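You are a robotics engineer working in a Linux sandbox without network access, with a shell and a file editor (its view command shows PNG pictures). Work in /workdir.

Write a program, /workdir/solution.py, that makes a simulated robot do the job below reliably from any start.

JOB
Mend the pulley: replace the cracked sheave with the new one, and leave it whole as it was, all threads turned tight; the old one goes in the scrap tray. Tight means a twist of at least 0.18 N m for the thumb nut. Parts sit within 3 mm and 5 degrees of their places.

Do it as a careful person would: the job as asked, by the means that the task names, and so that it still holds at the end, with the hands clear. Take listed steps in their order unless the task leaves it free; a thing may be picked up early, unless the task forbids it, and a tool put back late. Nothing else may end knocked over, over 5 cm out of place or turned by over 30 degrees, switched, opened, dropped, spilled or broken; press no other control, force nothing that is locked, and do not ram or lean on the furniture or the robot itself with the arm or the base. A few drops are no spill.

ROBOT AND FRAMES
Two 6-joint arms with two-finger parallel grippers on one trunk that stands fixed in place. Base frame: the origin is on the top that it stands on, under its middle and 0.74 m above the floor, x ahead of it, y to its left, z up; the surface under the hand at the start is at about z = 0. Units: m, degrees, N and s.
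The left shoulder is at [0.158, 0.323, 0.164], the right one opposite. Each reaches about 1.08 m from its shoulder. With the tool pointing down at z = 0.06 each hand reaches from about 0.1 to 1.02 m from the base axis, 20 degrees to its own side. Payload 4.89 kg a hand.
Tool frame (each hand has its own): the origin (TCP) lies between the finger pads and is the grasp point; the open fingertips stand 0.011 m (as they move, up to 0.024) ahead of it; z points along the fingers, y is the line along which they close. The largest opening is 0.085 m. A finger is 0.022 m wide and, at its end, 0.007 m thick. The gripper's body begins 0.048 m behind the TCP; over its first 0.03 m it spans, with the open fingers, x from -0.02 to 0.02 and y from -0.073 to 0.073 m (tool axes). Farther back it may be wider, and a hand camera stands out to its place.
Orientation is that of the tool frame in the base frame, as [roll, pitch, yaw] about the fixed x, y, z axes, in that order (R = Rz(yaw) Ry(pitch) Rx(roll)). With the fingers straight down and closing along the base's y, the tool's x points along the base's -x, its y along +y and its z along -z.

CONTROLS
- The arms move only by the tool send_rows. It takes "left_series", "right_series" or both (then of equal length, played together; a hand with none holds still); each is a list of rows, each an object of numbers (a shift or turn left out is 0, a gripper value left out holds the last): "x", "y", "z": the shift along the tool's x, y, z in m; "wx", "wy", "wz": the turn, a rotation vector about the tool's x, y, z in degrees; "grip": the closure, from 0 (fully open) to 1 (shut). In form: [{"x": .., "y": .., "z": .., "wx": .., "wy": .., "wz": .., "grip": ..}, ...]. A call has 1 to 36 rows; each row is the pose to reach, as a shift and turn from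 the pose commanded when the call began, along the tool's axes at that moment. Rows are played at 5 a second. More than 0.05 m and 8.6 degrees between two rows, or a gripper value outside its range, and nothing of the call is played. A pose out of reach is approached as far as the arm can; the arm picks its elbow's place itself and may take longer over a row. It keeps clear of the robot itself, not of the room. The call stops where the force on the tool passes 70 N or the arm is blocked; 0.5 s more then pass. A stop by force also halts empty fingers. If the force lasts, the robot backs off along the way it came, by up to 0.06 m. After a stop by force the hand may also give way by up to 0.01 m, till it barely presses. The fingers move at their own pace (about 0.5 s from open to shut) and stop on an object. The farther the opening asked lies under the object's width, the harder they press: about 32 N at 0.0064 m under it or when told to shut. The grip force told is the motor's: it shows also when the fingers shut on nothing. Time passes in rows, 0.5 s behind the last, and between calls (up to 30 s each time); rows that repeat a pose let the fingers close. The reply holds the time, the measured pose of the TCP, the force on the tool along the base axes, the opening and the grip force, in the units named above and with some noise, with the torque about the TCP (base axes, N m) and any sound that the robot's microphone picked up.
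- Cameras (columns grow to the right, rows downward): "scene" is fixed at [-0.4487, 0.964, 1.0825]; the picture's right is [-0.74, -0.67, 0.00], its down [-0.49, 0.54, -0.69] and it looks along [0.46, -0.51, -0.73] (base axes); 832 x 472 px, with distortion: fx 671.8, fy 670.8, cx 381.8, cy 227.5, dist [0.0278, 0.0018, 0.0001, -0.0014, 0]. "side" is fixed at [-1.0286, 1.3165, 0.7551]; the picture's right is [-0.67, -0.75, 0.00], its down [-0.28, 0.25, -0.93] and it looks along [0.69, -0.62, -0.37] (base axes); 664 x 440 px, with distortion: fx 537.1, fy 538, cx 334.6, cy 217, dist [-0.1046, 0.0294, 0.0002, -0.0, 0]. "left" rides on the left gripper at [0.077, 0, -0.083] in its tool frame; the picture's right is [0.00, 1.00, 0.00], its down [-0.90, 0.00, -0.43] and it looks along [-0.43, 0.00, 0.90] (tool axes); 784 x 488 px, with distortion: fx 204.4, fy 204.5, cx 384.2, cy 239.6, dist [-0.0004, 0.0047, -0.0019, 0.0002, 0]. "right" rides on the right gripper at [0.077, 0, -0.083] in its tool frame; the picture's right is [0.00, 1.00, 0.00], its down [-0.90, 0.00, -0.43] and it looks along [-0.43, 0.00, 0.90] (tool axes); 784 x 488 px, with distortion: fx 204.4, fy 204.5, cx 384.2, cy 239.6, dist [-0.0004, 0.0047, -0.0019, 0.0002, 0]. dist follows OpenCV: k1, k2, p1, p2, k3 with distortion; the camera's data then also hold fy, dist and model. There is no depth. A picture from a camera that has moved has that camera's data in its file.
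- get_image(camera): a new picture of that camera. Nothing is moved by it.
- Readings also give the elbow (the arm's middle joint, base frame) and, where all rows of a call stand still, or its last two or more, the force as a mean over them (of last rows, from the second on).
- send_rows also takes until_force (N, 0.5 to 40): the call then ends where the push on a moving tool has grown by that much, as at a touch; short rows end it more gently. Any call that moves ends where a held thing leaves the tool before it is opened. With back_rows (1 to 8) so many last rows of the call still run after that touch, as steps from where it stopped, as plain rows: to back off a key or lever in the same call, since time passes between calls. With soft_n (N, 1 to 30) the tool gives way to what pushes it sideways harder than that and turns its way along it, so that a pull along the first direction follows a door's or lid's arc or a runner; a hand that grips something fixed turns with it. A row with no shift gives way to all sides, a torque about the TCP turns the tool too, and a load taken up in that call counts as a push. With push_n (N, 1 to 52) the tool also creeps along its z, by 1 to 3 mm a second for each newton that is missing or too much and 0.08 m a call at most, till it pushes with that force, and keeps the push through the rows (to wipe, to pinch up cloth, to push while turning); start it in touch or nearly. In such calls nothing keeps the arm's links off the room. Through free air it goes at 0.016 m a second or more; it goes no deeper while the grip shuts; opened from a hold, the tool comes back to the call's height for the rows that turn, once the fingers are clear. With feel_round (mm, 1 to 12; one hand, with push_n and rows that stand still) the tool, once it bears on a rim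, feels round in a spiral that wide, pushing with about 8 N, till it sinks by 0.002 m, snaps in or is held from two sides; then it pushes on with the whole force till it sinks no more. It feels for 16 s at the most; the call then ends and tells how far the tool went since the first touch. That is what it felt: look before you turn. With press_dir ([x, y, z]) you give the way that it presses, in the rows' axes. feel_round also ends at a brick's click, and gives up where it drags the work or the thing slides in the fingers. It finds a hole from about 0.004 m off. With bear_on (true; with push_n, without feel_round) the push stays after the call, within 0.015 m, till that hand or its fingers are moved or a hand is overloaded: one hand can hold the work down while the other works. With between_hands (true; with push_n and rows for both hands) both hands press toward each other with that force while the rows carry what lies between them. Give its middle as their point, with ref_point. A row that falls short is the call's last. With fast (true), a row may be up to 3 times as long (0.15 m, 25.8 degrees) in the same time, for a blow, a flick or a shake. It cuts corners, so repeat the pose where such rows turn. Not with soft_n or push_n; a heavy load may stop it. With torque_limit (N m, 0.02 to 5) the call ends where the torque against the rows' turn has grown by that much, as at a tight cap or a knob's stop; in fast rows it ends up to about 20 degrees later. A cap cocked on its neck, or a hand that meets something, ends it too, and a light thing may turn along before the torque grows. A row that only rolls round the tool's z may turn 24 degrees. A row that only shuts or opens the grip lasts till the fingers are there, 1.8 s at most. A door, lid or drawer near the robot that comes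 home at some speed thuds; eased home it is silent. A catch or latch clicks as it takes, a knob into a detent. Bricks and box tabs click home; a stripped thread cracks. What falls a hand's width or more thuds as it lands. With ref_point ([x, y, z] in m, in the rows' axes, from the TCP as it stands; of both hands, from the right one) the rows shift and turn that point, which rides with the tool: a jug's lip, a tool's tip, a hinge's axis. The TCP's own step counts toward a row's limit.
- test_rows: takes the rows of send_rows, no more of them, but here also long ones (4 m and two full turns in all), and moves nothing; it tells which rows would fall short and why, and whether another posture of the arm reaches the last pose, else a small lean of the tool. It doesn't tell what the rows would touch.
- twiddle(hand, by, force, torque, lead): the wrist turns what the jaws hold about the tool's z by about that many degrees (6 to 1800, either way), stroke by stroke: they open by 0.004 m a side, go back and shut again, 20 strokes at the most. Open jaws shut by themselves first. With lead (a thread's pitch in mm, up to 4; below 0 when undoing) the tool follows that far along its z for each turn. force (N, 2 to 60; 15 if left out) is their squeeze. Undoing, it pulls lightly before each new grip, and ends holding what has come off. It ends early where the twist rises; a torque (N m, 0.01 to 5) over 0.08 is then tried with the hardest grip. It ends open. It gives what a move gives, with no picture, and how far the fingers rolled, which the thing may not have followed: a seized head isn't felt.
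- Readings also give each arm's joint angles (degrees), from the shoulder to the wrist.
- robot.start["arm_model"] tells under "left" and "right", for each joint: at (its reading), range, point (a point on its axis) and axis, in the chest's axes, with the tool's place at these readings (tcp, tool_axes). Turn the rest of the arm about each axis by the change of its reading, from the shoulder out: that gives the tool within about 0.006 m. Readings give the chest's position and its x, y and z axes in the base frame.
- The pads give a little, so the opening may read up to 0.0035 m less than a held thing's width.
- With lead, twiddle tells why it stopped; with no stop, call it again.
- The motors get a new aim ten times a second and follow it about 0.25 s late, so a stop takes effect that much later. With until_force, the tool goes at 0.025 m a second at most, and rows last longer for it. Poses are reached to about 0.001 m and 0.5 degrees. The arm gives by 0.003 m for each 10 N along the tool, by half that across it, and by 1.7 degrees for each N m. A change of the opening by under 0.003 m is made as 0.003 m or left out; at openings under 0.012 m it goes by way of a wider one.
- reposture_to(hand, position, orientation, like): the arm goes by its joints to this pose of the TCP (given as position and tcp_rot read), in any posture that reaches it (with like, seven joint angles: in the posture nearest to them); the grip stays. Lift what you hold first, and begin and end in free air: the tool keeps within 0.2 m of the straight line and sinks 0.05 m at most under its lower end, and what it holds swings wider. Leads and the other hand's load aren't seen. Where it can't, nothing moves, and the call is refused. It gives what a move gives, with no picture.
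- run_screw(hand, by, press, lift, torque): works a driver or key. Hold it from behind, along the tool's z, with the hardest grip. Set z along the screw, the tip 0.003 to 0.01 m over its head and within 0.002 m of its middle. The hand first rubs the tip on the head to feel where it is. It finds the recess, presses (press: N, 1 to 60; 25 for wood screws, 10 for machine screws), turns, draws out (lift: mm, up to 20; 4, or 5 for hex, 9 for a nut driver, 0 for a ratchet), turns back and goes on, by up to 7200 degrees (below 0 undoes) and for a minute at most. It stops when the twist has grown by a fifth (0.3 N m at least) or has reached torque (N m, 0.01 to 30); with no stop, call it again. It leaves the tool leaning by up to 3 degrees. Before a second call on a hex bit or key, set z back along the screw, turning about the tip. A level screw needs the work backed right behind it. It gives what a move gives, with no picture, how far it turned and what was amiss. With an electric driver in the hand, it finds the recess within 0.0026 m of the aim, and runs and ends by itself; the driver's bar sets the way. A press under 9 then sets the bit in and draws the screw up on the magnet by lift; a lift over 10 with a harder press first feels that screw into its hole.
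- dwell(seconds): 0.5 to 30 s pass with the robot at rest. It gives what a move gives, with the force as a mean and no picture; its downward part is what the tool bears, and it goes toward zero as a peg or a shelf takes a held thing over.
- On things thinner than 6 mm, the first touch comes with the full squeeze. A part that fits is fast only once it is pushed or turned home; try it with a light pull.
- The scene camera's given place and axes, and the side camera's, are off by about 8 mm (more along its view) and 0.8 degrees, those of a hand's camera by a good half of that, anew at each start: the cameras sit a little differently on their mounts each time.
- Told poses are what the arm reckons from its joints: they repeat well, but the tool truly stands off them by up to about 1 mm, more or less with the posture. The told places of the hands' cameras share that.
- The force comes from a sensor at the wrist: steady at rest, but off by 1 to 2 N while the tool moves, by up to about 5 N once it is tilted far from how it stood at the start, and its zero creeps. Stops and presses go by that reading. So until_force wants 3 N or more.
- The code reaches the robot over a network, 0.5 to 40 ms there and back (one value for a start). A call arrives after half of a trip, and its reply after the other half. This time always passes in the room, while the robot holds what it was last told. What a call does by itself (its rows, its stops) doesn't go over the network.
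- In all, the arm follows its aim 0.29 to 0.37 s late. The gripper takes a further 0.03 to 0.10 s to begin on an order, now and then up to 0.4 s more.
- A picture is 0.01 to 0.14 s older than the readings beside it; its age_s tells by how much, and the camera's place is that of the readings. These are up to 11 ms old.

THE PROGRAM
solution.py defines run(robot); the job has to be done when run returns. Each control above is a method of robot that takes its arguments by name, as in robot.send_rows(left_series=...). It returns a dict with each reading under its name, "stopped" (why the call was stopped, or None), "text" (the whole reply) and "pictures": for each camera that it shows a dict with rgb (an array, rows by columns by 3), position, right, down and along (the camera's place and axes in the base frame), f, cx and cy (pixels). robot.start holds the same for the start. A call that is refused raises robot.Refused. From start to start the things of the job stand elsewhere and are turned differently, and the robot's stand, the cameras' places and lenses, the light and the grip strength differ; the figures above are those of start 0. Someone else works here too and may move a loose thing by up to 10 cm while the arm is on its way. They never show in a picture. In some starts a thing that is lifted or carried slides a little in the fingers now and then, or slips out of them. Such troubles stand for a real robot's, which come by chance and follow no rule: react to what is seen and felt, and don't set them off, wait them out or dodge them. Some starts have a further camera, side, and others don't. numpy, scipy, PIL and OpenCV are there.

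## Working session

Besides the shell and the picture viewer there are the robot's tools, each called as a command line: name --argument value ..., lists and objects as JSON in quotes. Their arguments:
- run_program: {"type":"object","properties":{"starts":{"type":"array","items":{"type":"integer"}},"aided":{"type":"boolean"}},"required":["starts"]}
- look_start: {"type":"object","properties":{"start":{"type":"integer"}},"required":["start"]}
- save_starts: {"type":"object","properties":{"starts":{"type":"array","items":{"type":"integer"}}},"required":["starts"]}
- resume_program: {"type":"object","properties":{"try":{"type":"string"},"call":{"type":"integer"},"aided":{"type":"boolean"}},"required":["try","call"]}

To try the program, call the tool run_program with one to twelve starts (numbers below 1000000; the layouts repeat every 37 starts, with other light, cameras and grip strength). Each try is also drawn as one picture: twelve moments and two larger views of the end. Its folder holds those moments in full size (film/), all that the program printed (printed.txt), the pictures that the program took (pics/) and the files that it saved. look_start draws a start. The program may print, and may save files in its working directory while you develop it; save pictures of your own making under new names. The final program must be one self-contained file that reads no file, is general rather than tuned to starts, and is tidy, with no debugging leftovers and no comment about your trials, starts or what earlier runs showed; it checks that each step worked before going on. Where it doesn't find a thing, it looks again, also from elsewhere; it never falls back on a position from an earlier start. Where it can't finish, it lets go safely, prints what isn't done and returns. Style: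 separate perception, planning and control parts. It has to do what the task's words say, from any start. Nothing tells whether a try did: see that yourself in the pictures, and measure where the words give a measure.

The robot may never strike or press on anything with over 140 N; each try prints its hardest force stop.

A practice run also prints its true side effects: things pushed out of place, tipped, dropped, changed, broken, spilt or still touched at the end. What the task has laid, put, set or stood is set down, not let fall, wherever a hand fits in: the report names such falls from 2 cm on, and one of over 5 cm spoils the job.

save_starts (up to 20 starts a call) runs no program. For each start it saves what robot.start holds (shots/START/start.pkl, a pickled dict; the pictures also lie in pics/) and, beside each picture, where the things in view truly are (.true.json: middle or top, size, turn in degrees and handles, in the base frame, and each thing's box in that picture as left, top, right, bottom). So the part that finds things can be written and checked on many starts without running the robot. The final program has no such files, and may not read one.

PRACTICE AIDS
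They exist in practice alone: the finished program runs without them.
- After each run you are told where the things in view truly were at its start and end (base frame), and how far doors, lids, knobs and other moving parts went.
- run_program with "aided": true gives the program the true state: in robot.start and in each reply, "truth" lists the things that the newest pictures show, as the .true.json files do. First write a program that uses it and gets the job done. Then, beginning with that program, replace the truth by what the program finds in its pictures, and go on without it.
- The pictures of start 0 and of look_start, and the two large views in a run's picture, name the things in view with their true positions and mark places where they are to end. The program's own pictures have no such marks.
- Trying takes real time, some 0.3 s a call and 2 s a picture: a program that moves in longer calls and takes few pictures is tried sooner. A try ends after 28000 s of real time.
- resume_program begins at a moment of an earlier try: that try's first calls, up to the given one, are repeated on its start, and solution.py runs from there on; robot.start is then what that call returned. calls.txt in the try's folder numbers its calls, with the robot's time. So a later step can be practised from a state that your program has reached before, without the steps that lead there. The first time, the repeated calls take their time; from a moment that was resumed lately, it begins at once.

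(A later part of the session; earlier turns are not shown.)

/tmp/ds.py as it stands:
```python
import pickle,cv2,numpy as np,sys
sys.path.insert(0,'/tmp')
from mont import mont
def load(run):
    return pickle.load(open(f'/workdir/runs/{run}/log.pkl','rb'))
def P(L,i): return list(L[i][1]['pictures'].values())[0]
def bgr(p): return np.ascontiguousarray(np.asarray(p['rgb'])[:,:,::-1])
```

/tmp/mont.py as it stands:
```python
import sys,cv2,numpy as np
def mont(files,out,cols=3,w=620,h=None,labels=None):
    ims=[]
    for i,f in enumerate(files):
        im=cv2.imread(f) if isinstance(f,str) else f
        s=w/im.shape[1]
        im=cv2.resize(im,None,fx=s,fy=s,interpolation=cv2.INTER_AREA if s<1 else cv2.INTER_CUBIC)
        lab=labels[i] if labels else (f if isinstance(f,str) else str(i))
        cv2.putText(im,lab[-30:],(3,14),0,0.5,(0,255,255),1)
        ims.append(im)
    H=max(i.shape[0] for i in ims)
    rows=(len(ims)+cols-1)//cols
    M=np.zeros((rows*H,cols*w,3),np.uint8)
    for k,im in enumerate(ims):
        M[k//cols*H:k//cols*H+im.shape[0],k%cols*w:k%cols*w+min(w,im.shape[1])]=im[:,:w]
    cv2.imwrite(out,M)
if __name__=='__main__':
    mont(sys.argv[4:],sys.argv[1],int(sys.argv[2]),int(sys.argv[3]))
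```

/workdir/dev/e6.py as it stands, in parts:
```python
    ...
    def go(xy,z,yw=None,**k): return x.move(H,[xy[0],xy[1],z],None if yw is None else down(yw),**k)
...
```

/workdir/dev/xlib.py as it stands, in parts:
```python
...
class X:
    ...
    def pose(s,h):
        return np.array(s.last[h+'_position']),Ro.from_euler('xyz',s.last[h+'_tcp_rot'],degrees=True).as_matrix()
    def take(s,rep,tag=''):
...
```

run_program --starts '[4,10,11]' --aided true

```text
start 4: the program ran to its end; ended at 88 s after 79 calls; force stops 0; side effects: none; picture: runs/009_start4/film.png
truly, at the start (base frame, m): pulley shell middle [0.319, 0.17, 0.037], turned -98.0 degrees; sheave middle [0.225, 0.416, 0.007], turned -162.0 degrees; middle plate middle [0.316, 0.15, 0.039], turned -98.0 degrees; sheave middle [0.316, 0.15, 0.043], turned -98.0 degrees; outer cheek middle [0.316, 0.15, 0.055], turned -98.0 degrees; thumb nut middle [0.323, 0.195, 0.066], turned -98.0 degrees; thumb nut middle [0.31, 0.104, 0.066], turned -98.0 degrees; cracked sheave middle [0.316, 0.15, 0.019], turned -98.0 degrees; scrap top [0.317, -0.14, 0.004], turned -90.0 degrees; leaflet middle [0.577, 0.201, 0.133], turned -90.0 degrees; scrap tray middle [0.317, -0.14, 0.015], turned -90.0 degrees
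truly, at the end (base frame, m): pulley shell middle [0.32, 0.17, 0.037], turned -99.0 degrees; sheave middle [0.225, 0.416, 0.007], turned -162.0 degrees; middle plate middle [0.316, 0.149, 0.039], turned -99.0 degrees; sheave middle [0.316, 0.149, 0.043], turned -99.0 degrees; outer cheek middle [0.316, 0.149, 0.055], turned -99.0 degrees; thumb nut middle [0.324, 0.195, 0.066], turned -132.0 degrees; thumb nut middle [0.309, 0.104, 0.066], turned -142.0 degrees; leaflet middle [0.577, 0.201, 0.133], turned -90.0 degrees; scrap tray middle [0.317, -0.14, 0.015], turned -90.0 degrees

start 10: the program ran to its end; ended at 89 s after 85 calls; force stops 0; side effects: none; picture: runs/009_start10/film.png
truly, at the start (base frame, m): pulley shell middle [0.293, 0.138, 0.037], turned -74.0 degrees; sheave middle [0.337, 0.423, 0.007], turned 122.0 degrees; middle plate middle [0.299, 0.118, 0.039], turned -74.0 degrees; sheave middle [0.299, 0.118, 0.043], turned -74.0 degrees; outer cheek middle [0.299, 0.118, 0.055], turned -74.0 degrees; thumb nut middle [0.286, 0.162, 0.066], turned -74.0 degrees; thumb nut middle [0.312, 0.074, 0.066], turned -74.0 degrees; cracked sheave middle [0.299, 0.118, 0.019], turned -74.0 degrees; scrap top [0.317, -0.14, 0.004], turned -90.0 degrees; leaflet middle [0.57, 0.08, 0.133], turned -93.0 degrees; scrap tray middle [0.317, -0.14, 0.015], turned -90.0 degrees
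truly, at the end (base frame, m): pulley shell middle [0.294, 0.139, 0.037], turned -76.0 degrees; sheave middle [0.337, 0.423, 0.007], turned 122.0 degrees; middle plate middle [0.299, 0.119, 0.039], turned -76.0 degrees; sheave middle [0.299, 0.119, 0.043], turned -76.0 degrees; outer cheek middle [0.299, 0.119, 0.055], turned -76.0 degrees; thumb nut middle [0.288, 0.163, 0.066], turned -113.0 degrees; thumb nut middle [0.31, 0.074, 0.066], turned -115.0 degrees; cracked sheave middle [0.299, 0.119, 0.019], turned -76.0 degrees; scrap tray middle [0.317, -0.14, 0.015], turned -90.0 degrees; leaflet middle [0.57, 0.08, 0.133], turned -93.0 degrees

start 11: the program ran to its end; ended at 87 s after 85 calls; force stops 0; side effects: none; picture: runs/009_start11/film.png
truly, at the start (base frame, m): pulley shell middle [0.345, 0.132, 0.037], turned -107.0 degrees; sheave middle [0.314, 0.42, 0.007], turned -74.0 degrees; middle plate middle [0.339, 0.112, 0.039], turned -107.0 degrees; sheave middle [0.339, 0.112, 0.043], turned -107.0 degrees; outer cheek middle [0.339, 0.112, 0.055], turned -107.0 degrees; thumb nut middle [0.352, 0.156, 0.066], turned -107.0 degrees; thumb nut middle [0.326, 0.068, 0.066], turned -107.0 degrees; cracked sheave middle [0.339, 0.112, 0.019], turned -107.0 degrees; scrap top [0.317, -0.14, 0.004], turned -90.0 degrees; leaflet middle [0.552, 0.255, 0.133], turned -84.0 degrees; scrap tray middle [0.317, -0.14, 0.015], turned -90.0 degrees
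truly, at the end (base frame, m): pulley shell middle [0.344, 0.132, 0.037], turned -107.0 degrees; sheave middle [0.314, 0.42, 0.007], turned -74.0 degrees; middle plate middle [0.338, 0.112, 0.039], turned -107.0 degrees; sheave middle [0.338, 0.112, 0.043], turned -107.0 degrees; outer cheek middle [0.338, 0.112, 0.055], turned -107.0 degrees; thumb nut middle [0.352, 0.156, 0.066], turned -146.0 degrees; thumb nut middle [0.324, 0.068, 0.066], turned -144.0 degrees; cracked sheave middle [0.338, 0.112, 0.019], turned -108.0 degrees; scrap tray middle [0.317, -0.14, 0.015], turned -90.0 degrees; leaflet middle [0.552, 0.255, 0.133], turned -84.0 degrees
```

```bash
cd /workdir; sed -E "s/'pulle', //; s/'thumb', //g" runs/009_start10/detail.txt | cut -c1-130 | head -70; for s in 4 11; do echo == $s; head -6 runs/009_start$s/detail.txt | cut -c1-200;  grep -E '^(right|left) [0-9]' runs/009_start$s/detail.txt | awk '{printf "%s:%s ",$2,$5}'; echo; done; python3 /tmp/mont.py /tmp/v/a.png 3 640 $(ls runs/009_start*/pics/*scene*.png | grep -v 000_)  $(ls runs/009_start*/pics/*left*.png | grep -v 000_)
```

```text
left  None (array([-0.2, -0.6,  0.4]), array([ 0. , -0.1,  0.1]))
left None (array([-0. , -0.8,  0.2]), array([ 0. , -0.1,  0.1])) []
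right  None (array([-0. ,  0.1,  0.1]), array([ 0. , -0.1, -0.1]))
right None (array([ 0.1, -0.7,  0.2]), array([ 0. , -0.1, -0.1])) []
     [([0.293, 0.138, 0.037], -74.0, 0), ([0.286, 0.162, 0.066], -74.0, 0), ([0.312, 0.074, 0.066], -74.0, 0)]
['left_mean force', 'left_ft_torque', 'right_mean force', 'right_ft_torque']
base ([0.16, 0.06, 0.04], [-0.08, 0.02, -0.03], [0.1, -2.0, 0.7], 0.0259, 0.0259)
right 3 [0.23, 0.05, 0.09] [-0.7, -2.3, 0.3] other -0.04 0.3  []
right 6 [0.11, 0.01, 0.1] [-1.2, -0.9, 0.5] other -0.04 0.4  []
right 9 [0.19, 0.0, 0.14] [0.0, -1.2, 0.2] other -0.04 0.3  []
right 12 [0.15, 0.08, 0.15] [-0.5, -1.1, -0.1] other -0.05 0.4  []
     [([0.293, 0.138, 0.037], -74.0, 0), ([0.286, 0.162, 0.066], -74.0, 0), ([0.312, 0.074, 0.066], -85.0, 0)]
right 15 [0.2, -0.06, 0.12] [-1.6, -1.9, 0.2] other -0.06 0.2  []
right 18 [0.2, -0.01, 0.16] [-0.9, -1.6, 0.2] other -0.07 0.4  []
right 21 [0.23, 0.03, 0.24] [-0.5, -1.5, 0.3] other -0.08 0.5  []
right 24 [0.11, 0.07, 0.3] [-1.7, -3.8, 0.8] other -0.06 0.5  []
     [([0.293, 0.138, 0.037], -74.0, 0), ([0.286, 0.162, 0.066], -74.0, 0), ([0.312, 0.074, 0.066], -97.0, 0)]
right 27 [0.26, 0.02, 0.25] [-0.3, -2.0, 0.2] other -0.07 0.4  []
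right 30 [0.14, -0.06, 0.18] [-0.9, -0.9, 0.3] other -0.06 0.4  []
right 33 [0.18, 0.03, 0.2] [-0.9, -1.4, 0.1] other -0.04 0.4  []
right 36 [0.15, 0.06, 0.15] [-0.6, -0.8, 1.1] other -0.06 0.4  []
     [([0.293, 0.138, 0.037], -74.0, 0), ([0.286, 0.162, 0.066], -74.0, 0), ([0.311, 0.074, 0.066], -98.0, 0)]
right 39 [0.21, 0.11, 0.27] [0.4, -1.4, -0.1] other -0.07 0.5  []
right 42 [0.19, 0.07, 0.35] [-4.5, -1.6, 1.0] other -0.01 0.6  []
right 45 [0.28, 0.22, 0.38] [-1.3, -1.6, 0.0] other -0.05 0.4  []
right 48 [0.16, -0.01, 0.37] [-3.5, 0.5, -0.1] other -0.05 0.7  []
     [([0.293, 0.138, 0.037], -75.0, 0), ([0.286, 0.162, 0.066], -74.0, 0), ([0.311, 0.073, 0.066], -105.0, 0)]
right 51 [0.14, 0.14, 0.46] [-4.3, -0.9, 0.9] other -0.03 0.7  []
right 54 [0.21, 0.13, 0.46] [-3.1, 0.7, 0.1] other -0.03 0.7  []
right 57 [0.11, 0.13, 0.47] [-2.7, 0.7, 0.2] other -0.05 0.9  []
right 60 [0.21, 0.32, 0.49] [-3.0, -0.2, 0.2] other -0.04 0.8  []
     [([0.293, 0.138, 0.037], -75.0, 0), ([0.286, 0.162, 0.066], -74.0, 0), ([0.31, 0.073, 0.066], -113.0, 0)]
right 63 [0.07, 0.13, 0.43] [-2.6, 1.9, 0.2] other -0.03 0.9  []
right 66 [0.23, 0.17, 0.4] [-2.4, 0.4, 0.1] other -0.08 0.6  []
     [([0.293, 0.138, 0.037], -75.0, 0), ([0.286, 0.162, 0.067], -74.0, 0), ([0.31, 0.073, 0.067], -114.0, 0)]
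regrip ([0.08, 0.09, 0.09], [-0.05, 0.0, 0.0], [-0.6, -1.7, 0.5], 0.0255, 0.0259)
left 3 [-0.04, 0.05, 0.01] [1.2, 0.9, 1.3] other 0.08 0.3  []
left 6 [-0.09, -0.04, 0.04] [0.7, 0.8, 1.1] other 0.1 0.3  []
left 9 [0.01, -0.01, 0.05] [0.5, 0.5, 1.6] other 0.06 0.3  []
left 12 [0.0, -0.09, 0.1] [0.3, 1.1, 1.5] other -0.07 0.2  []
     [([0.293, 0.138, 0.037], -75.0, 0), ([0.286, 0.163, 0.066], -86.0, 0), ([0.311, 0.074, 0.066], -114.0, 0)]
left 15 [-0.1, -0.05, 0.11] [0.7, 0.6, 1.1] other -0.01 0.3  []
left 18 [-0.06, -0.17, 0.12] [-1.3, 1.6, 3.1] other -0.02 0.5  []
left 21 [0.11, -0.18, 0.15] [0.1, 1.2, 1.9] other -0.03 0.6  []
left 24 [-0.01, -0.04, 0.17] [1.4, -0.3, 1.0] other 0.0 0.4  []
     [([0.293, 0.139, 0.037], -75.0, 0), ([0.287, 0.163, 0.066], -98.0, 0), ([0.31, 0.074, 0.066], -114.0, 0)]
left 27 [-0.09, 0.0, 0.16] [1.4, 0.5, 0.9] other -0.02 0.6  []
left 30 [-0.01, -0.17, 0.12] [-0.2, 0.5, 1.2] other -0.02 0.3  []
left 33 [-0.01, -0.09, 0.13] [0.4, 0.7, 0.9] other -0.03 0.5  []
left 36 [-0.02, -0.14, 0.08] [-0.4, 0.0, 0.9] other -0.03 0.3  []
     [([0.294, 0.139, 0.037], -75.0, 0), ([0.287, 0.163, 0.066], -100.0, 0), ([0.31, 0.074, 0.066], -114.0, 0)]
left 39 [-0.07, -0.05, 0.1] [0.2, 0.7, 0.8] other -0.02 0.3  []
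left 42 [-0.08, -0.11, 0.22] [1.4, 2.9, 0.4] other 0.0 0.4  []
left 45 [-0.04, -0.16, 0.24] [0.4, 0.1, 0.5] other -0.05 0.6  []
left 48 [-0.06, 0.03, 0.27] [1.9, 0.2, 0.3] other -0.03 0.5  []
     [([0.294, 0.139, 0.037], -76.0, 0), ([0.288, 0.164, 0.066], -105.0, 0), ([0.31, 0.074, 0.066], -115.0, 0)]
left 51 [-0.06, -0.07, 0.3] [2.6, 2.5, 0.8] other -0.03 0.8  []
left 54 [-0.01, -0.08, 0.31] [2.7, 2.5, 0.4] other 0.0 0.6  []
left 57 [-0.02, -0.1, 0.32] [2.4, 2.4, 0.7] other -0.04 0.5  []
left 60 [-0.09, -0.11, 0.3] [2.3, 3.0, 0.3] other -0.03 0.8  []
     [([0.295, 0.139, 0.037], -77.0, 0), ([0.289, 0.164, 0.066], -112.0, 0), ([0.31, 0.074, 0.066], -115.0, 0)]
left 63 [-0.05, -0.12, 0.28] [0.8, 0.6, 0.5] other -0.05 0.6  []
left 66 [-0.08, -0.03, 0.23] [0.6, 1.0, 0.2] other -0.05 0.4  []
     [([0.295, 0.139, 0.037], -77.0, 0), ([0.29, 0.164, 0.066], -114.0, 0), ([0.31, 0.074, 0.066], -116.0, 0)]
regrip ([0.12, -0.05, 0.19], [-0.07, 0.09, 0.0], [-4.1, -4.1, 1.9], 0.0255, 0.0255)
     [([0.294, 0.139, 0.037], -76.0, 0), ([0.288, 0.163, 0.066], -113.0, 0), ([0.31, 0.074, 0.066], -115.0, 0)]
== 4
left  None (array([-0.2, -0.4, -0.2]), array([ 0.1, -0. ,  0.1]))
left None (array([-0. , -0.6,  0.2]), array([ 0.1, -0.1,  0. ])) []
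right  None (array([ 0.4, -0.1,  0.1]), array([0. , 0.1, 0. ]))
right None (array([-0.4, -0.2, -0.1]), array([0. , 0.1, 0. ])) []
     [('pulle', [0.319, 0.17, 0.037], -98.0, 0), ('thumb', [0.323, 0.195, 0.066], -98.0, 0), ('thumb', [0.31, 0.104, 0.066], -98.0, 0)]
['left_mean force', 'left_ft_torque', 'right_mean force', 'right_ft_torque']
3:0.06] 6:0.06] 9:0.06] 12:0.06] 15:0.12] 18:0.16] 21:0.16] 24:0.21] 27:0.24] 30:0.22] 33:0.26] 36:0.19] 39:0.07] 42:0.17] 45:0.24] 48:0.31] 51:0.33] 54:0.41] 57:0.39] 60:0.44] 63:0.47] 66:0.47] 3:0.03] 6:0.09] 9:0.09] 12:0.07] 15:0.14] 18:0.15] 21:0.15] 24:0.19] 27:0.17] 30:0.27] 33:0.27] 36:0.18] 39:0.16] 42:0.16] 45:0.28] 48:0.3] 51:0.35] 
== 11
left  None (array([-0.3,  0. , -0.2]), array([ 0.2,  0.1, -0. ]))
left None (array([-0.4, -0.4,  0.3]), array([ 0.2,  0. , -0. ])) []
STOP stopped in row 5 (right hand): the arm was blocked; the commanded pose is now the measured one
right  None (array([-0.3,  0.3, -0.1]), array([ 0. , -0. , -0.1]))
right None (array([0.1, 1.1, 0.4]), array([ 0. , -0. , -0.1])) []
     [('pulle', [0.345, 0.132, 0.037], -107.0, 0), ('thumb', [0.352, 0.156, 0.066], -107.0, 0), ('thumb', [0.326, 0.068, 0.066], -107.0, 0)]
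3:0.1] 6:0.13] 9:0.15] 12:0.16] 15:0.23] 18:0.21] 21:0.23] 24:0.28] 27:0.28] 30:0.29] 33:0.25] 36:0.25] 39:0.24] 42:0.2] 45:0.18] 48:0.25] 51:0.37] 54:0.4] 57:0.43] 60:0.45] 63:0.51] 66:0.48] 3:0.06] 6:0.06] 9:0.05] 12:0.07] 15:0.13] 18:0.11] 21:0.16] 24:0.11] 27:0.09] 30:0.12] 33:-0.03] 36:0.11] 39:0.17] 42:0.21] 45:0.27] 48:0.26] 51:0.29] 54:0.27] 57:0.31] 60:0.29] 63:0.28] 66:0.23] 
```

View /tmp/v/a.png

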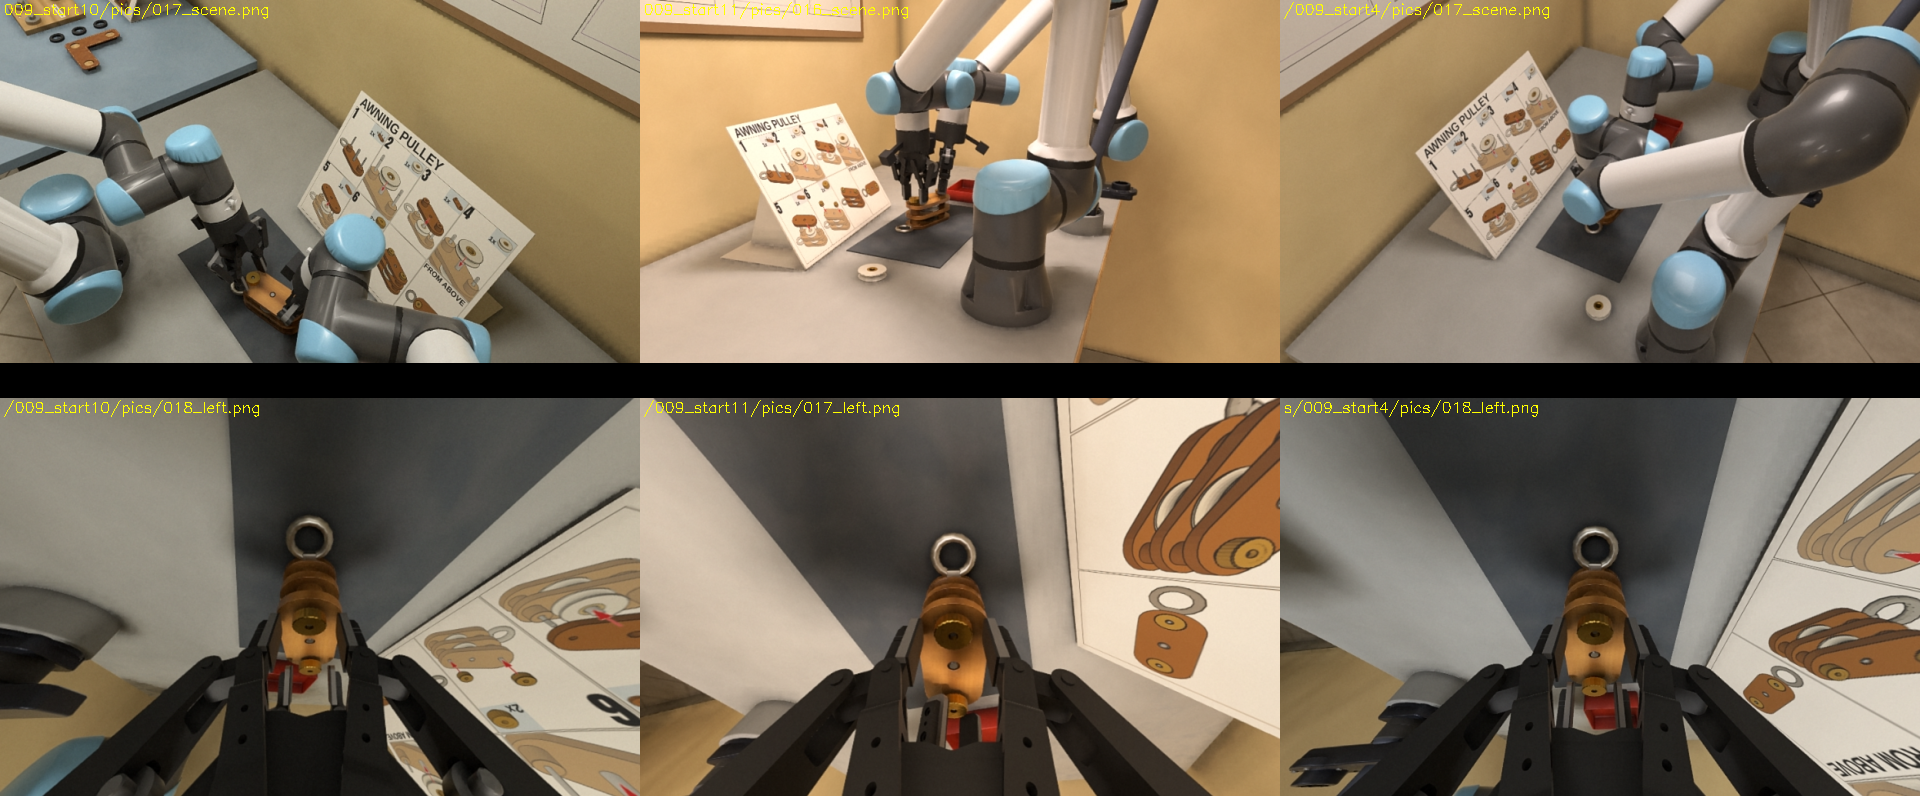

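```bash
mkdir -p /workdir/src && cd /workdir/src && cat > a_base.py <<'E'
"""Mend the pulley: change its cracked sheave for the new one and scrap the old one.

The file has five parts: geometry and the model of the things, perception, planning,
control, and the job itself. Units are metres, degrees, newtons and newton metres.
"""
import itertools
from collections import namedtuple

import cv2
import numpy as np
from scipy.spatial.transform import Rotation


# ======================================================================================
# Geometry and the model of the things
# ======================================================================================

UP = np.array([0.0, 0.0, 1.0])


class Trouble(Exception):
    """A step that can't be done; the text says which."""


def frame(position=(0, 0, 0), rotation=None):
    pose = np.eye(4)
    pose[:3, 3] = position
    if rotation is not None:
        pose[:3, :3] = rotation
    return pose


def turn(axis, degrees):
    return Rotation.from_euler(axis, degrees, degrees=True).as_matrix()


def flat(x, y, z, yaw=0.0):
    """The pose of a thing that lies level."""
    return frame((x, y, z), turn("z", yaw))


def twist(six):
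    """The pose given by a shift and a rotation vector in radians."""
    return frame(six[:3], Rotation.from_rotvec(six[3:]).as_matrix())


def inverse(pose):
    return frame(-pose[:3, :3].T @ pose[:3, 3], pose[:3, :3].T)


def carry(pose, points):
    return np.asarray(points) @ pose[:3, :3].T + pose[:3, 3]


def shifted(pose, by):
    """The pose moved along the base axes."""
    return frame(pose[:3, 3] + by, pose[:3, :3])


def at_height(pose, z):
    return shifted(pose, (z - pose[2, 3]) * UP)


def swung(pose, centre, degrees):
    """The pose turned about the upright through a point."""
    return flat(*centre[:2], 0, degrees) @ frame((-centre[0], -centre[1], 0)) @ pose


def yaw_of(pose):
    return np.degrees(np.arctan2(pose[1, 0], pose[0, 0]))


def wrap(degrees, period=360.0):
    return (degrees + period / 2) % period - period / 2


def apart(a, b):
    """The level distance between two poses."""
    return float(np.hypot(*(a[:2, 3] - b[:2, 3])))


def angle_between(a, b):
    return np.degrees(Rotation.from_matrix(a[:3, :3].T @ b[:3, :3]).magnitude())


def pointing_down(yaw, tilt=0.0):
    """Tool axes with the camera on the side away from yaw; tilt leans the tips toward yaw."""
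    return turn("z", yaw) @ np.diag([-1.0, 1.0, -1.0]) @ turn("y", -tilt)


# An upright prism whose outline lies `radius` from a stretch of the x axis, x -/+ half.
# Each mark is a circle on its top: (x, radius, stuff inside, stuff outside).
Solid = namedtuple("Solid", "stuff x half radius bottom top marks", defaults=((),))

MAT_TOP = 0.003
STUD_X = 0.046
STUD_TOP = 0.069
AXLE_TOP = 0.057
RING_X = 0.0845
PLATE_HALF, PLATE_RADIUS, PLATE_TOP, SPACER_TOP = 0.036, 0.028, 0.009, 0.024
SHEAVE_RADIUS, SHEAVE_TOP = 0.026, 0.014
NUT_RADIUS, NUT_TOP = 0.013, 0.013
NUT_PITCH = 0.001
TRAY_HALF = (0.065, 0.055)
TRAY_TOP, TRAY_FLOOR = 0.030, 0.004


def plate(marks=()):
    return Solid("wood", 0, PLATE_HALF, PLATE_RADIUS, 0, PLATE_TOP, marks)


def spacers(bored):
    return [Solid("wood", x, 0, 0.011, PLATE_TOP, SPACER_TOP,
                  ((x, 0.0035, "hole", "wood"),) if bored else ()) for x in (-STUD_X, STUD_X)]


def sheave(stuff):
    marks = ((0, 0.0095, "brass", stuff), (0, 0.0055, "hole", "brass"))
    return [Solid(stuff, 0, 0, SHEAVE_RADIUS, 0, SHEAVE_TOP, marks)]


AXLE_HOLE = (0, 0.005, "hole", "wood")
SHAPES = {
    "shell": [plate(), *spacers(False),
              Solid("steel", 0, 0, 0.004, PLATE_TOP, AXLE_TOP),
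              *(Solid("steel", x, 0, 0.0028, SPACER_TOP, STUD_TOP) for x in (-STUD_X, STUD_X))],
    "middle plate": [plate((AXLE_HOLE,)), *spacers(True)],
    "cheek": [plate((AXLE_HOLE, *((x, 0.0035, "hole", "wood") for x in (-STUD_X, STUD_X))))],
    "sheave": sheave("white"),
    "cracked sheave": sheave("olive"),
    "nut": [Solid("brass", 0, 0, NUT_RADIUS, 0, NUT_TOP, ((0, 0.003, "hole", "brass"),))],
}


class Body:
    """A rigid thing. Its pose is `rest` in its parent's frame, moved by `offset`.

    `play` tells how far each of the six numbers of the offset may be expected to go.
    """

    def __init__(self, shape, rest, play, parent=None):
        self.shape, self.solids = shape, SHAPES.get(shape, [])
        self.rest, self.parent = rest, parent
        self.play = np.array(play, float) * [1, 1, 1, *[np.pi / 180] * 3]
        self.offset = np.zeros(6)
        self.support = 0.0
        self.seen = 0

    @property
    def pose(self):
        own = self.rest @ twist(self.offset)
        return own if self.parent is None else self.parent.pose @ own

    def chain(self):
        return [self] + ([] if self.parent is None else self.parent.chain())
E
cat > b_vision.py <<'E'


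# ======================================================================================
# Perception
# ======================================================================================

CAMERA_MOUNT = frame((0.077, 0.0, -0.0824),
                     np.array([[0.0, -0.9026, -0.4305], [1.0, 0.0, 0.0], [0.0, -0.4305, 0.9026]]))

# The mix of red, green and blue that is greater in the first stuff than in the second.
WARM, BRIGHT, YELLOW = (1.0, 0.0, -1.0), (0.4, 0.4, 0.4), (-1.3, 1.9, -0.6)
CONTRAST = {
    ("wood", "ground"): WARM, ("wood", "steel"): WARM, ("wood", "hole"): (1.0, 0.3, -0.3),
    ("wood", "olive"): (1.0, 0.0, 0.0),
    ("brass", "ground"): WARM, ("brass", "steel"): WARM, ("brass", "white"): WARM,
    ("brass", "hole"): (0.7, 0.6, -0.3), ("brass", "olive"): (0.6, 0.6, 0.0),
    ("brass", "wood"): YELLOW,
    ("white", "ground"): BRIGHT, ("white", "wood"): (0.0, 0.2, 1.0), ("white", "olive"): BRIGHT,
    ("olive", "ground"): (1.0, 0.5, -1.5),
}
STUFFS = ["ground", "hole", "wood", "brass", "steel", "white", "olive"]
MIXES = np.zeros((len(STUFFS), len(STUFFS), 3))
for (_more, _less), _mix in CONTRAST.items():
    MIXES[STUFFS.index(_more), STUFFS.index(_less)] = _mix
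    MIXES[STUFFS.index(_less), STUFFS.index(_more)] = np.negative(_mix)


def finger_tip(opening):
    """How far the fingertips stand ahead of the TCP at this opening."""
    swing = 0.0375 - (0.085 - opening) / 2
    return 0.0105 + np.sqrt(0.0571 ** 2 - swing ** 2) - 0.043


def box_corners(*spans):
    return np.array(list(itertools.product(*spans)))


def balance_white(rgb):
    """The picture with its colour cast taken out, judged by its greyest parts."""
    image = np.asarray(rgb, np.float32)
    pixels = cv2.resize(image, None, fx=0.125, fy=0.125, interpolation=cv2.INTER_AREA).reshape(-1, 3)
    pixels = pixels[(pixels.min(1) > 35) & (pixels.max(1) < 245)]
    if len(pixels) < 50:
        return image
    hue = np.log(pixels / pixels[:, 1:2])
    cast = np.array([0.06, 0.0, -0.1])
    for width in (0.15, 0.08, 0.05, 0.04):
        weight = np.exp(-0.5 * ((hue - cast) ** 2).sum(1) / width ** 2) + 1e-9
        cast = weight @ hue / weight.sum()
    return image * np.exp(-cast).astype(np.float32)


class View:
    """A picture and where it was taken from. For a hand's camera that is tool and mount."""

    def __init__(self, picture, tool=None, mount=None, opening=None):
        self.image = balance_white(picture["rgb"])
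        self.focal = np.array([picture["f"], picture.get("fy", picture["f"])])
        self.centre = np.array([picture["cx"], picture["cy"]])
        self.dist = list(picture.get("dist", [0.0] * 5))
        axes = np.array([picture[name] for name in ("right", "down", "along")]).T
        self.told = frame(picture["position"], axes)
        self.tool, self.mount = tool, mount
        self.clear = np.ones(self.image.shape[:2], np.uint8)
        if tool is not None:
            self.mask_gripper(opening)

    @property
    def pose(self):
        return self.told if self.tool is None else self.tool @ self.mount.pose

    def project(self, points):
        """Pixels of base-frame points; those outside the lens's field land far off."""
        local = carry(inverse(self.pose), points)
        x, y = np.moveaxis(local[..., :2] / np.maximum(local[..., 2:], 1e-3), -1, 0)
        r2 = x * x + y * y
        k1, k2, p1, p2, k3 = self.dist
        gain = 1 + r2 * (k1 + r2 * (k2 + r2 * k3))
        bent = np.stack([x * gain + 2 * p1 * x * y + p2 * (r2 + 2 * x * x),
                         y * gain + 2 * p2 * x * y + p1 * (r2 + 2 * y * y)], -1)
        field = 1.3 * ((self.centre / self.focal) ** 2).sum()
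        return np.where((r2 < field)[..., None], bent * self.focal + self.centre, -1e4)

    def mask_gripper(self, opening):
        tip, inner = finger_tip(opening), opening / 2
        blocks = [box_corners((-0.036, 0.036), (-0.04, 0.04), (-0.062, -0.052))]
        for side in (-1, 1):
            pad = box_corners((-0.0125, 0.0125), (side * (inner - 0.0005), side * (inner + 0.009)),
                              (tip - 0.04, tip + 0.001))
            knuckle = box_corners((-0.016, 0.016), (side * inner, side * (inner + 0.024)),
                                  (tip - 0.05, tip - 0.03))
            root = box_corners((-0.021, 0.021), (side * 0.005, side * 0.075), (-0.066, -0.056))
            blocks += [np.vstack([pad, knuckle]), np.vstack([knuckle, root])]
        for block in blocks:
            local = carry(inverse(self.mount.pose), block)
            pixels = local[:, :2] / np.maximum(local[:, 2:], 0.005) * self.focal + self.centre
            cv2.fillConvexPoly(self.clear, cv2.convexHull(np.int32(np.round(pixels))), 0)
        self.clear = cv2.erode(self.clear, np.ones((5, 5), np.uint8))

    def sample(self, pixels, image=None):
        return cv2.remap(self.image if image is None else image, np.float32(pixels), None,
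                         cv2.INTER_LINEAR, borderMode=cv2.BORDER_CONSTANT)

    def shows(self, pixels):
        return self.sample(pixels, self.clear * np.uint8(255)) == 255


# ---- Fitting bodies to the edges in pictures -----------------------------------------

def outline(x, half, radius, step):
    """Points round a stadium in its plane, and the outward normals there."""
    angles = (np.arange(n := max(16, 2 * int(np.pi * radius / step))) + 0.5) * 2 * np.pi / n + np.pi / 2
    normals = np.stack([np.cos(angles), np.sin(angles), 0 * angles], 1)
    points = radius * normals + np.outer(x + half * np.sign(normals[:, 0]), (1, 0, 0))
    if half:
        along = np.linspace(x - half, x + half, int(2 * half / step))
        for side in (-1, 1):
            points = np.vstack([points, np.outer(along, (1, 0, 0)) + (0, side * radius, 0)])
            normals = np.vstack([normals, np.tile((0, side, 0), (len(along), 1))])
    return points, normals


def entry_depth(solid, eye, rays):
    """How far along each ray the solid begins, in its own frame; inf where it is missed."""
    rays = np.where(np.abs(rays) < 1e-9, 1e-9, rays)

    def slab(axis, low, high):
        a, b = (low - eye[axis]) / rays[:, axis], (high - eye[axis]) / rays[:, axis]
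        return np.minimum(a, b), np.maximum(a, b)

    spans = []
    for x in {solid.x - solid.half, solid.x + solid.half}:
        start = eye[:2] - (x, 0)
        a, b = (rays[:, :2] ** 2).sum(1), rays[:, :2] @ start
        square = b * b - a * (start @ start - solid.radius ** 2)
        root = np.sqrt(np.maximum(square, 0))
        spans.append((np.where(square > 0, (-b - root) / a, np.inf), (-b + root) / a))
    if solid.half:
        (x0, x1), (y0, y1) = slab(0, solid.x - solid.half, solid.x + solid.half), slab(1, -solid.radius, solid.radius)
        spans.append((np.maximum(x0, y0), np.minimum(x1, y1)))
    z0, z1 = slab(2, solid.bottom, solid.top)
    depths = [np.where(np.maximum(a, z0) < np.minimum(b, z1), np.maximum(a, z0), np.inf) for a, b in spans]
    return np.min(depths, 0)


def first_hit(bodies, eye, targets):
    """The stuff that is seen toward each target, and its depth (1 is at the target)."""
    depth, stuff = np.full(len(targets), np.inf), np.zeros(len(targets), int)
    for body in bodies:
        back = inverse(body.pose)
        own_eye = carry(back, eye)
        rays = carry(back, targets) - own_eye
        for solid in body.solids:
            entry = entry_depth(solid, own_eye, rays)
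            hit = (entry < depth) & (entry > 0)
            depth[hit], stuff[hit] = entry[hit], STUFFS.index(solid.stuff)
            spot = own_eye + rays * np.where(hit, entry, 0)[:, None]
            for x, radius, inside, _ in solid.marks:
                on = hit & (spot[:, 2] > solid.top - 1e-5) & (np.hypot(spot[:, 0] - x, spot[:, 1]) < radius)
                stuff[on] = STUFFS.index(inside)
    return stuff, depth


def contour(body, eye, step):
    """Points of a body's silhouettes and marks in its frame, with tangents and normals."""
    eye = carry(inverse(body.pose), eye)
    pieces = []
    for solid in body.solids:
        points, normals = outline(solid.x, solid.half, solid.radius, step)
        facing = ((eye - points) * normals).sum(1) > 0
        pieces.append((points + np.outer(np.where(facing, solid.bottom, solid.top), UP),
                       np.cross(UP, normals), normals))
        for x, radius, _, _ in solid.marks:
            points, normals = outline(x, 0, radius, step)
            pieces.append((points + solid.top * UP, np.cross(UP, normals), normals))
        toward = eye[:2] - (solid.x, 0)
        if not solid.half and np.hypot(*toward) > 3 * solid.radius:
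            heights = np.arange(solid.bottom + step, solid.top - step / 2, step)
            for side in (-1, 1):
                angle = np.arctan2(*toward[::-1]) + side * np.arccos(solid.radius / np.hypot(*toward))
                normal = np.array([np.cos(angle), np.sin(angle), 0])
                points = (solid.x, 0, 0) + solid.radius * normal + np.outer(heights, UP)
                pieces.append((points, np.tile(UP, (len(points), 1)), np.tile(normal, (len(points), 1))))
    return [np.vstack(column) for column in zip(*pieces)]


Edges = namedtuple("Edges", "view body points normals pixels weights")


def match_edges(view, body, scene, reach):
    """Find the body's visible edges in the picture, up to `reach` pixels from where they are due."""
    eye, pose = view.pose[:3, 3], body.pose
    pixel_size = np.linalg.norm(eye - pose[:3, 3]) / view.focal[0]
    own, tangents, outward = contour(body, eye, 2.0 * pixel_size)
    points, tangents, outward = carry(pose, own), tangents @ pose[:3, :3].T, outward @ pose[:3, :3].T
    sight = points - eye
    across = np.cross(sight, tangents)
    across *= (np.sign((across * outward).sum(1)) / (np.linalg.norm(across, axis=1) + 1e-12))[:, None]
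    across *= np.linalg.norm(sight, axis=1)[:, None] / view.focal[0]
    probes = np.vstack([points + k * across for k in (-1.2, -0.2, 0.2, 1.2)])
    stuff, depth = (a.reshape(4, -1) for a in first_hit(scene, eye, probes))
    mixes = MIXES[stuff[1], stuff[2]]
    due = view.project(points)
    along = view.project(points + 1e-4 * tangents) - due
    along /= np.linalg.norm(along, axis=1)[:, None] + 1e-12
    normals = along[:, ::-1] * (1, -1)
    normals *= np.sign((normals * (view.project(points + across) - due)).sum(1))[:, None]
    keep = ((stuff[0] == stuff[1]) & (stuff[2] == stuff[3]) & mixes.any(1)
            & (depth[1:3].min(0) > 0.985) & (depth[1] < 1.05))
    keep &= view.shows(due[:, None] + normals[:, None] * np.array([[-2.0], [2.0]])).all(1)
    own, due, along, normals, mixes = (a[keep] for a in (own, due, along, normals, mixes))
    if not len(own):
        return Edges(view, body, own, normals, due, np.zeros(0))

    steps = np.arange(-reach - 1.5, reach + 1.6, 0.5)
    line = due[:, None] + normals[:, None] * steps[:, None]
    colours = sum(view.sample(line + k * along[:, None]) for k in (-0.8, 0, 0.8)) / 3
    profile = cv2.GaussianBlur(np.einsum("nkc,nc->nk", colours, mixes), (5, 1), 1.0, sigmaY=0.01)
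    fall = (profile[:, :-4] - profile[:, 4:]) / 2
    steps = steps[2:-2]
    peak = (fall[:, 1:-1] >= fall[:, :-2]) & (fall[:, 1:-1] > fall[:, 2:])
    best = np.argmax(peak * fall[:, 1:-1] * np.exp(-0.5 * (steps[1:-1] / reach) ** 2), 1) + 1
    rows = np.arange(len(own))
    before, here, after = (fall[rows, best + k] for k in (-1, 0, 1))
    found = steps[best] + np.clip(0.25 * (before - after) / np.minimum(before - 2 * here + after, -1e-6), -0.5, 0.5)
    weights = peak[rows, best - 1] * np.clip((here - 2.5) / 8, 0, 1)
    return Edges(view, body, own, normals, due + normals * found[:, None], weights)


def misfit(edges):
    """How far each edge lies outside its model, in pixels."""
    due = edges.view.project(carry(edges.body.pose, edges.points))
    return ((edges.pixels - due) * edges.normals).sum(1)


def refine(matches, free, spread):
    """One robust Gauss-Newton step on the offsets of the free bodies."""
    column = {body: slice(6 * i, 6 * i + 6) for i, body in enumerate(free)}
    prior = np.concatenate([body.play for body in free]) ** -2
    hessian, gradient = np.diag(prior), -prior * np.concatenate([body.offset for body in free])
    for edges in matches:
        view, points = edges.view, carry(edges.body.pose, edges.points)
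        due, errors = view.project(points), misfit(edges)
        slope = np.stack([((view.project(points + 1e-5 * axis) - due) * edges.normals).sum(1) / 1e-5
                          for axis in np.eye(3)], 1)
        jacobian = np.zeros((len(points), len(prior)))
        for body, sign in [(b, 1) for b in edges.body.chain()] + [(view.mount, -1)]:
            if body in column:
                pose = view.pose if body is view.mount else body.pose
                moment = np.cross(points - pose[:3, 3], slope)
                jacobian[:, column[body]] = sign * np.hstack([slope @ pose[:3, :3], moment @ pose[:3, :3]])
        weights = edges.weights / (1 + (errors / spread) ** 2) ** 2
        hessian += jacobian.T @ (jacobian * weights[:, None])
        gradient += jacobian.T @ (weights * errors)
    step = np.linalg.solve(hessian, gradient)
    for body, where in column.items():
        body.offset = body.offset + step[where]


def fit(views, scene, free, reaches=(5, 3, 2, 1.5)):
    """Move the free bodies till the scene's edges lie on those of the pictures.

    Leaves in each body how many edge points were in sight and the share of them found.
    """
    moving = [body for body in scene if any(link in free for link in body.chain())]
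    for reach in reaches:
        matches = [match_edges(view, body, scene, reach) for view in views for body in moving]
        for spread in (reach, reach / 2, reach / 2):
            refine(matches, free, spread)
    for body in moving:
        found = np.concatenate([(np.abs(misfit(e)) < 0.9) & (e.weights > 0.1) for e in matches if e.body is body])
        body.seen, body.support = len(found), found.sum() / max(len(found), 1)
    return matches
E
cat > /workdir/build.sh <<'E'
#!/bin/bash
cd /workdir/src
cat $(ls [a-e]_*.py) > /tmp/sol.py
E
chmod +x /workdir/build.sh; /workdir/build.sh
cat >> /tmp/ds.py <<'E'
import importlib.util
sys.path.insert(0,'/tmp')
import sol
from sol import *
np.set_printoptions(precision=2,suppress=True,linewidth=200)
def things(rep):
    t=rep.get('truth',[])
    return t['things'] if isinstance(t,dict) else t
def reading(L,i):
    while 'right_position' not in L[i][1]: i-=1
    return L[i][1]
def toolpose(r,h='right'): return frame(r[h+'_position'],Rotation.from_euler('xyz',r[h+'_tcp_rot'],degrees=True).as_matrix())
def mkview(L,i,mount,src='tcp'):
    p=P(L,i); h=list(L[i][1]['pictures'])[0]; r=reading(L,i)
    v=View(p,toolpose(r,h),mount,r[h+'_opening'])
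    if src=='cam': v.tool=v.told@inverse(CAMERA_MOUNT)
    return v
def draw(view,matches,S=4,box=None,mask=True):
    im=np.clip(view.image[:,:,::-1],0,255).astype(np.uint8).copy()
    if mask:
        e=cv2.morphologyEx(view.clear,cv2.MORPH_GRADIENT,np.ones((2,2),np.uint8))>0; im[e]=(255,128,0)
    ms=[m for m in matches if m.view is view and len(m.points)]
    if box is None:
        a=np.vstack([m.pixels for m in ms]); c=(a.min(0)+a.max(0))/2; h=max((a.max(0)-a.min(0)).max()/2+8,30)
        box=(int(c[0]-h),int(c[1]-h),int(2*h))
    x0,y0,w=box; S=480/w
    M=np.float32([[S,0,(-x0+.5)*S-.5],[0,S,(-y0+.5)*S-.5]])
    im=cv2.warpAffine(im,M,(480,480),flags=cv2.INTER_CUBIC)
    for m in ms:
        due=view.project(carry(m.body.pose,m.points)); e=misfit(m)
        for d,ee,w in zip(due,e,m.weights):
            q=M@np.array([*d,1]); cv2.circle(im,(int(q[0]*16),int(q[1]*16)),20,(0,255,0) if abs(ee)<0.9 and w>0.1 else (255,0,255),-1,cv2.LINE_AA,4)
    return im
E
cat > /tmp/t1.py <<'E'
from ds import *
import time
L=load('003_start4')
ids=[i for i,(t,r) in enumerate(L) if t.startswith('pic') and 'right' in r['pictures']]
for src in('tcp','cam'):
    mount=Body('camera',CAMERA_MOUNT,[.004]*3+[.5]*3)
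    shell=Body('shell',flat(0.316,0.15,MAT_TOP,82),[.02,.02,.0007,.1,.1,10])
    pl=[.0007,.0007,.0001,.05,.05,.7]
    sc=[shell,Body('cracked sheave',flat(0,0,.009),pl,shell),Body('middle plate',flat(0,0,.024),pl,shell),Body('sheave',flat(0,0,.033),pl,shell),Body('cheek',flat(0,0,.048),pl,shell)]+[Body('nut',flat(x,0,.057),[.0002,.0002,.0001,.05,.05,.1],shell) for x in(-STUD_X,STUD_X)]
    vs=[mkview(L,i,mount,src) for i in ids]
    t=time.time()
    m=fit(vs,sc,sc+[mount],(10,8,5,3,2,1.5))
    print(src,time.time()-t,'mount',mount.offset[:3]*1000,np.degrees(mount.offset[3:]))
    for b in sc: print(b.shape,b.offset[:3]*1000,np.degrees(b.offset[3:]),b.seen,round(b.support,2))
    print([round(float(np.sqrt(np.mean(np.concatenate([np.clip(misfit(e),-1,1)[e.weights>.5] for e in m if e.view is v])**2))),2) for v in vs])
mont([draw(v,m) for v in vs],'/tmp/v/a.png',4,480)
E
cd /tmp && python3 t1.py
```

```text
tcp 1.7323455810546875 mount [-1.84 -2.07 -1.74] [ 0.17  0.43 -0.04]
shell [-0.06 -0.71  0.45] [ 0.04 -0.06 -0.45] 449 0.86
cracked sheave [ 0.04  0.35 -0.01] [-0.  0. -0.] 41 0.54
middle plate [-0.   -0.04 -0.  ] [-0.  -0.   0.3] 68 0.97
sheave [ 0.07 -0.37  0.01] [0. 0. 0.] 44 0.73
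cheek [-0.1   0.43  0.12] [ 0.01 -0.02  0.14] 1395 0.88
nut [ 0.17  0.26 -0.09] [-0. -0. -0.] 656 0.59
nut [-0.28  0.33 -0.13] [-0. -0. -0.] 568 0.63
[0.63, 0.43, 0.5, 0.44, 0.43, 0.44, 0.47, 0.48, 0.58, 0.53, 0.49]
cam 1.7149171829223633 mount [-1.25 -3.02 -0.91] [0.05 0.28 0.06]
shell [ 0.57 -1.11 -0.63] [ 0.04 -0.06 -0.54] 451 0.87
cracked sheave [ 0.05  0.35 -0.01] [-0.  0. -0.] 41 0.56
middle plate [-0.   -0.05 -0.02] [-0.  -0.   0.4] 69 0.99
sheave [ 0.12 -0.26  0.01] [0. 0. 0.] 46 0.7
cheek [-0.02  0.41  0.13] [ 0.01 -0.01  0.06] 1395 0.89
nut [ 0.19  0.31 -0.12] [-0. -0. -0.] 644 0.57
nut [-0.19  0.29 -0.11] [-0.  0.  0.] 570 0.63
[0.63, 0.42, 0.5, 0.43, 0.5, 0.49, 0.46, 0.48, 0.55, 0.55, 0.51]
```

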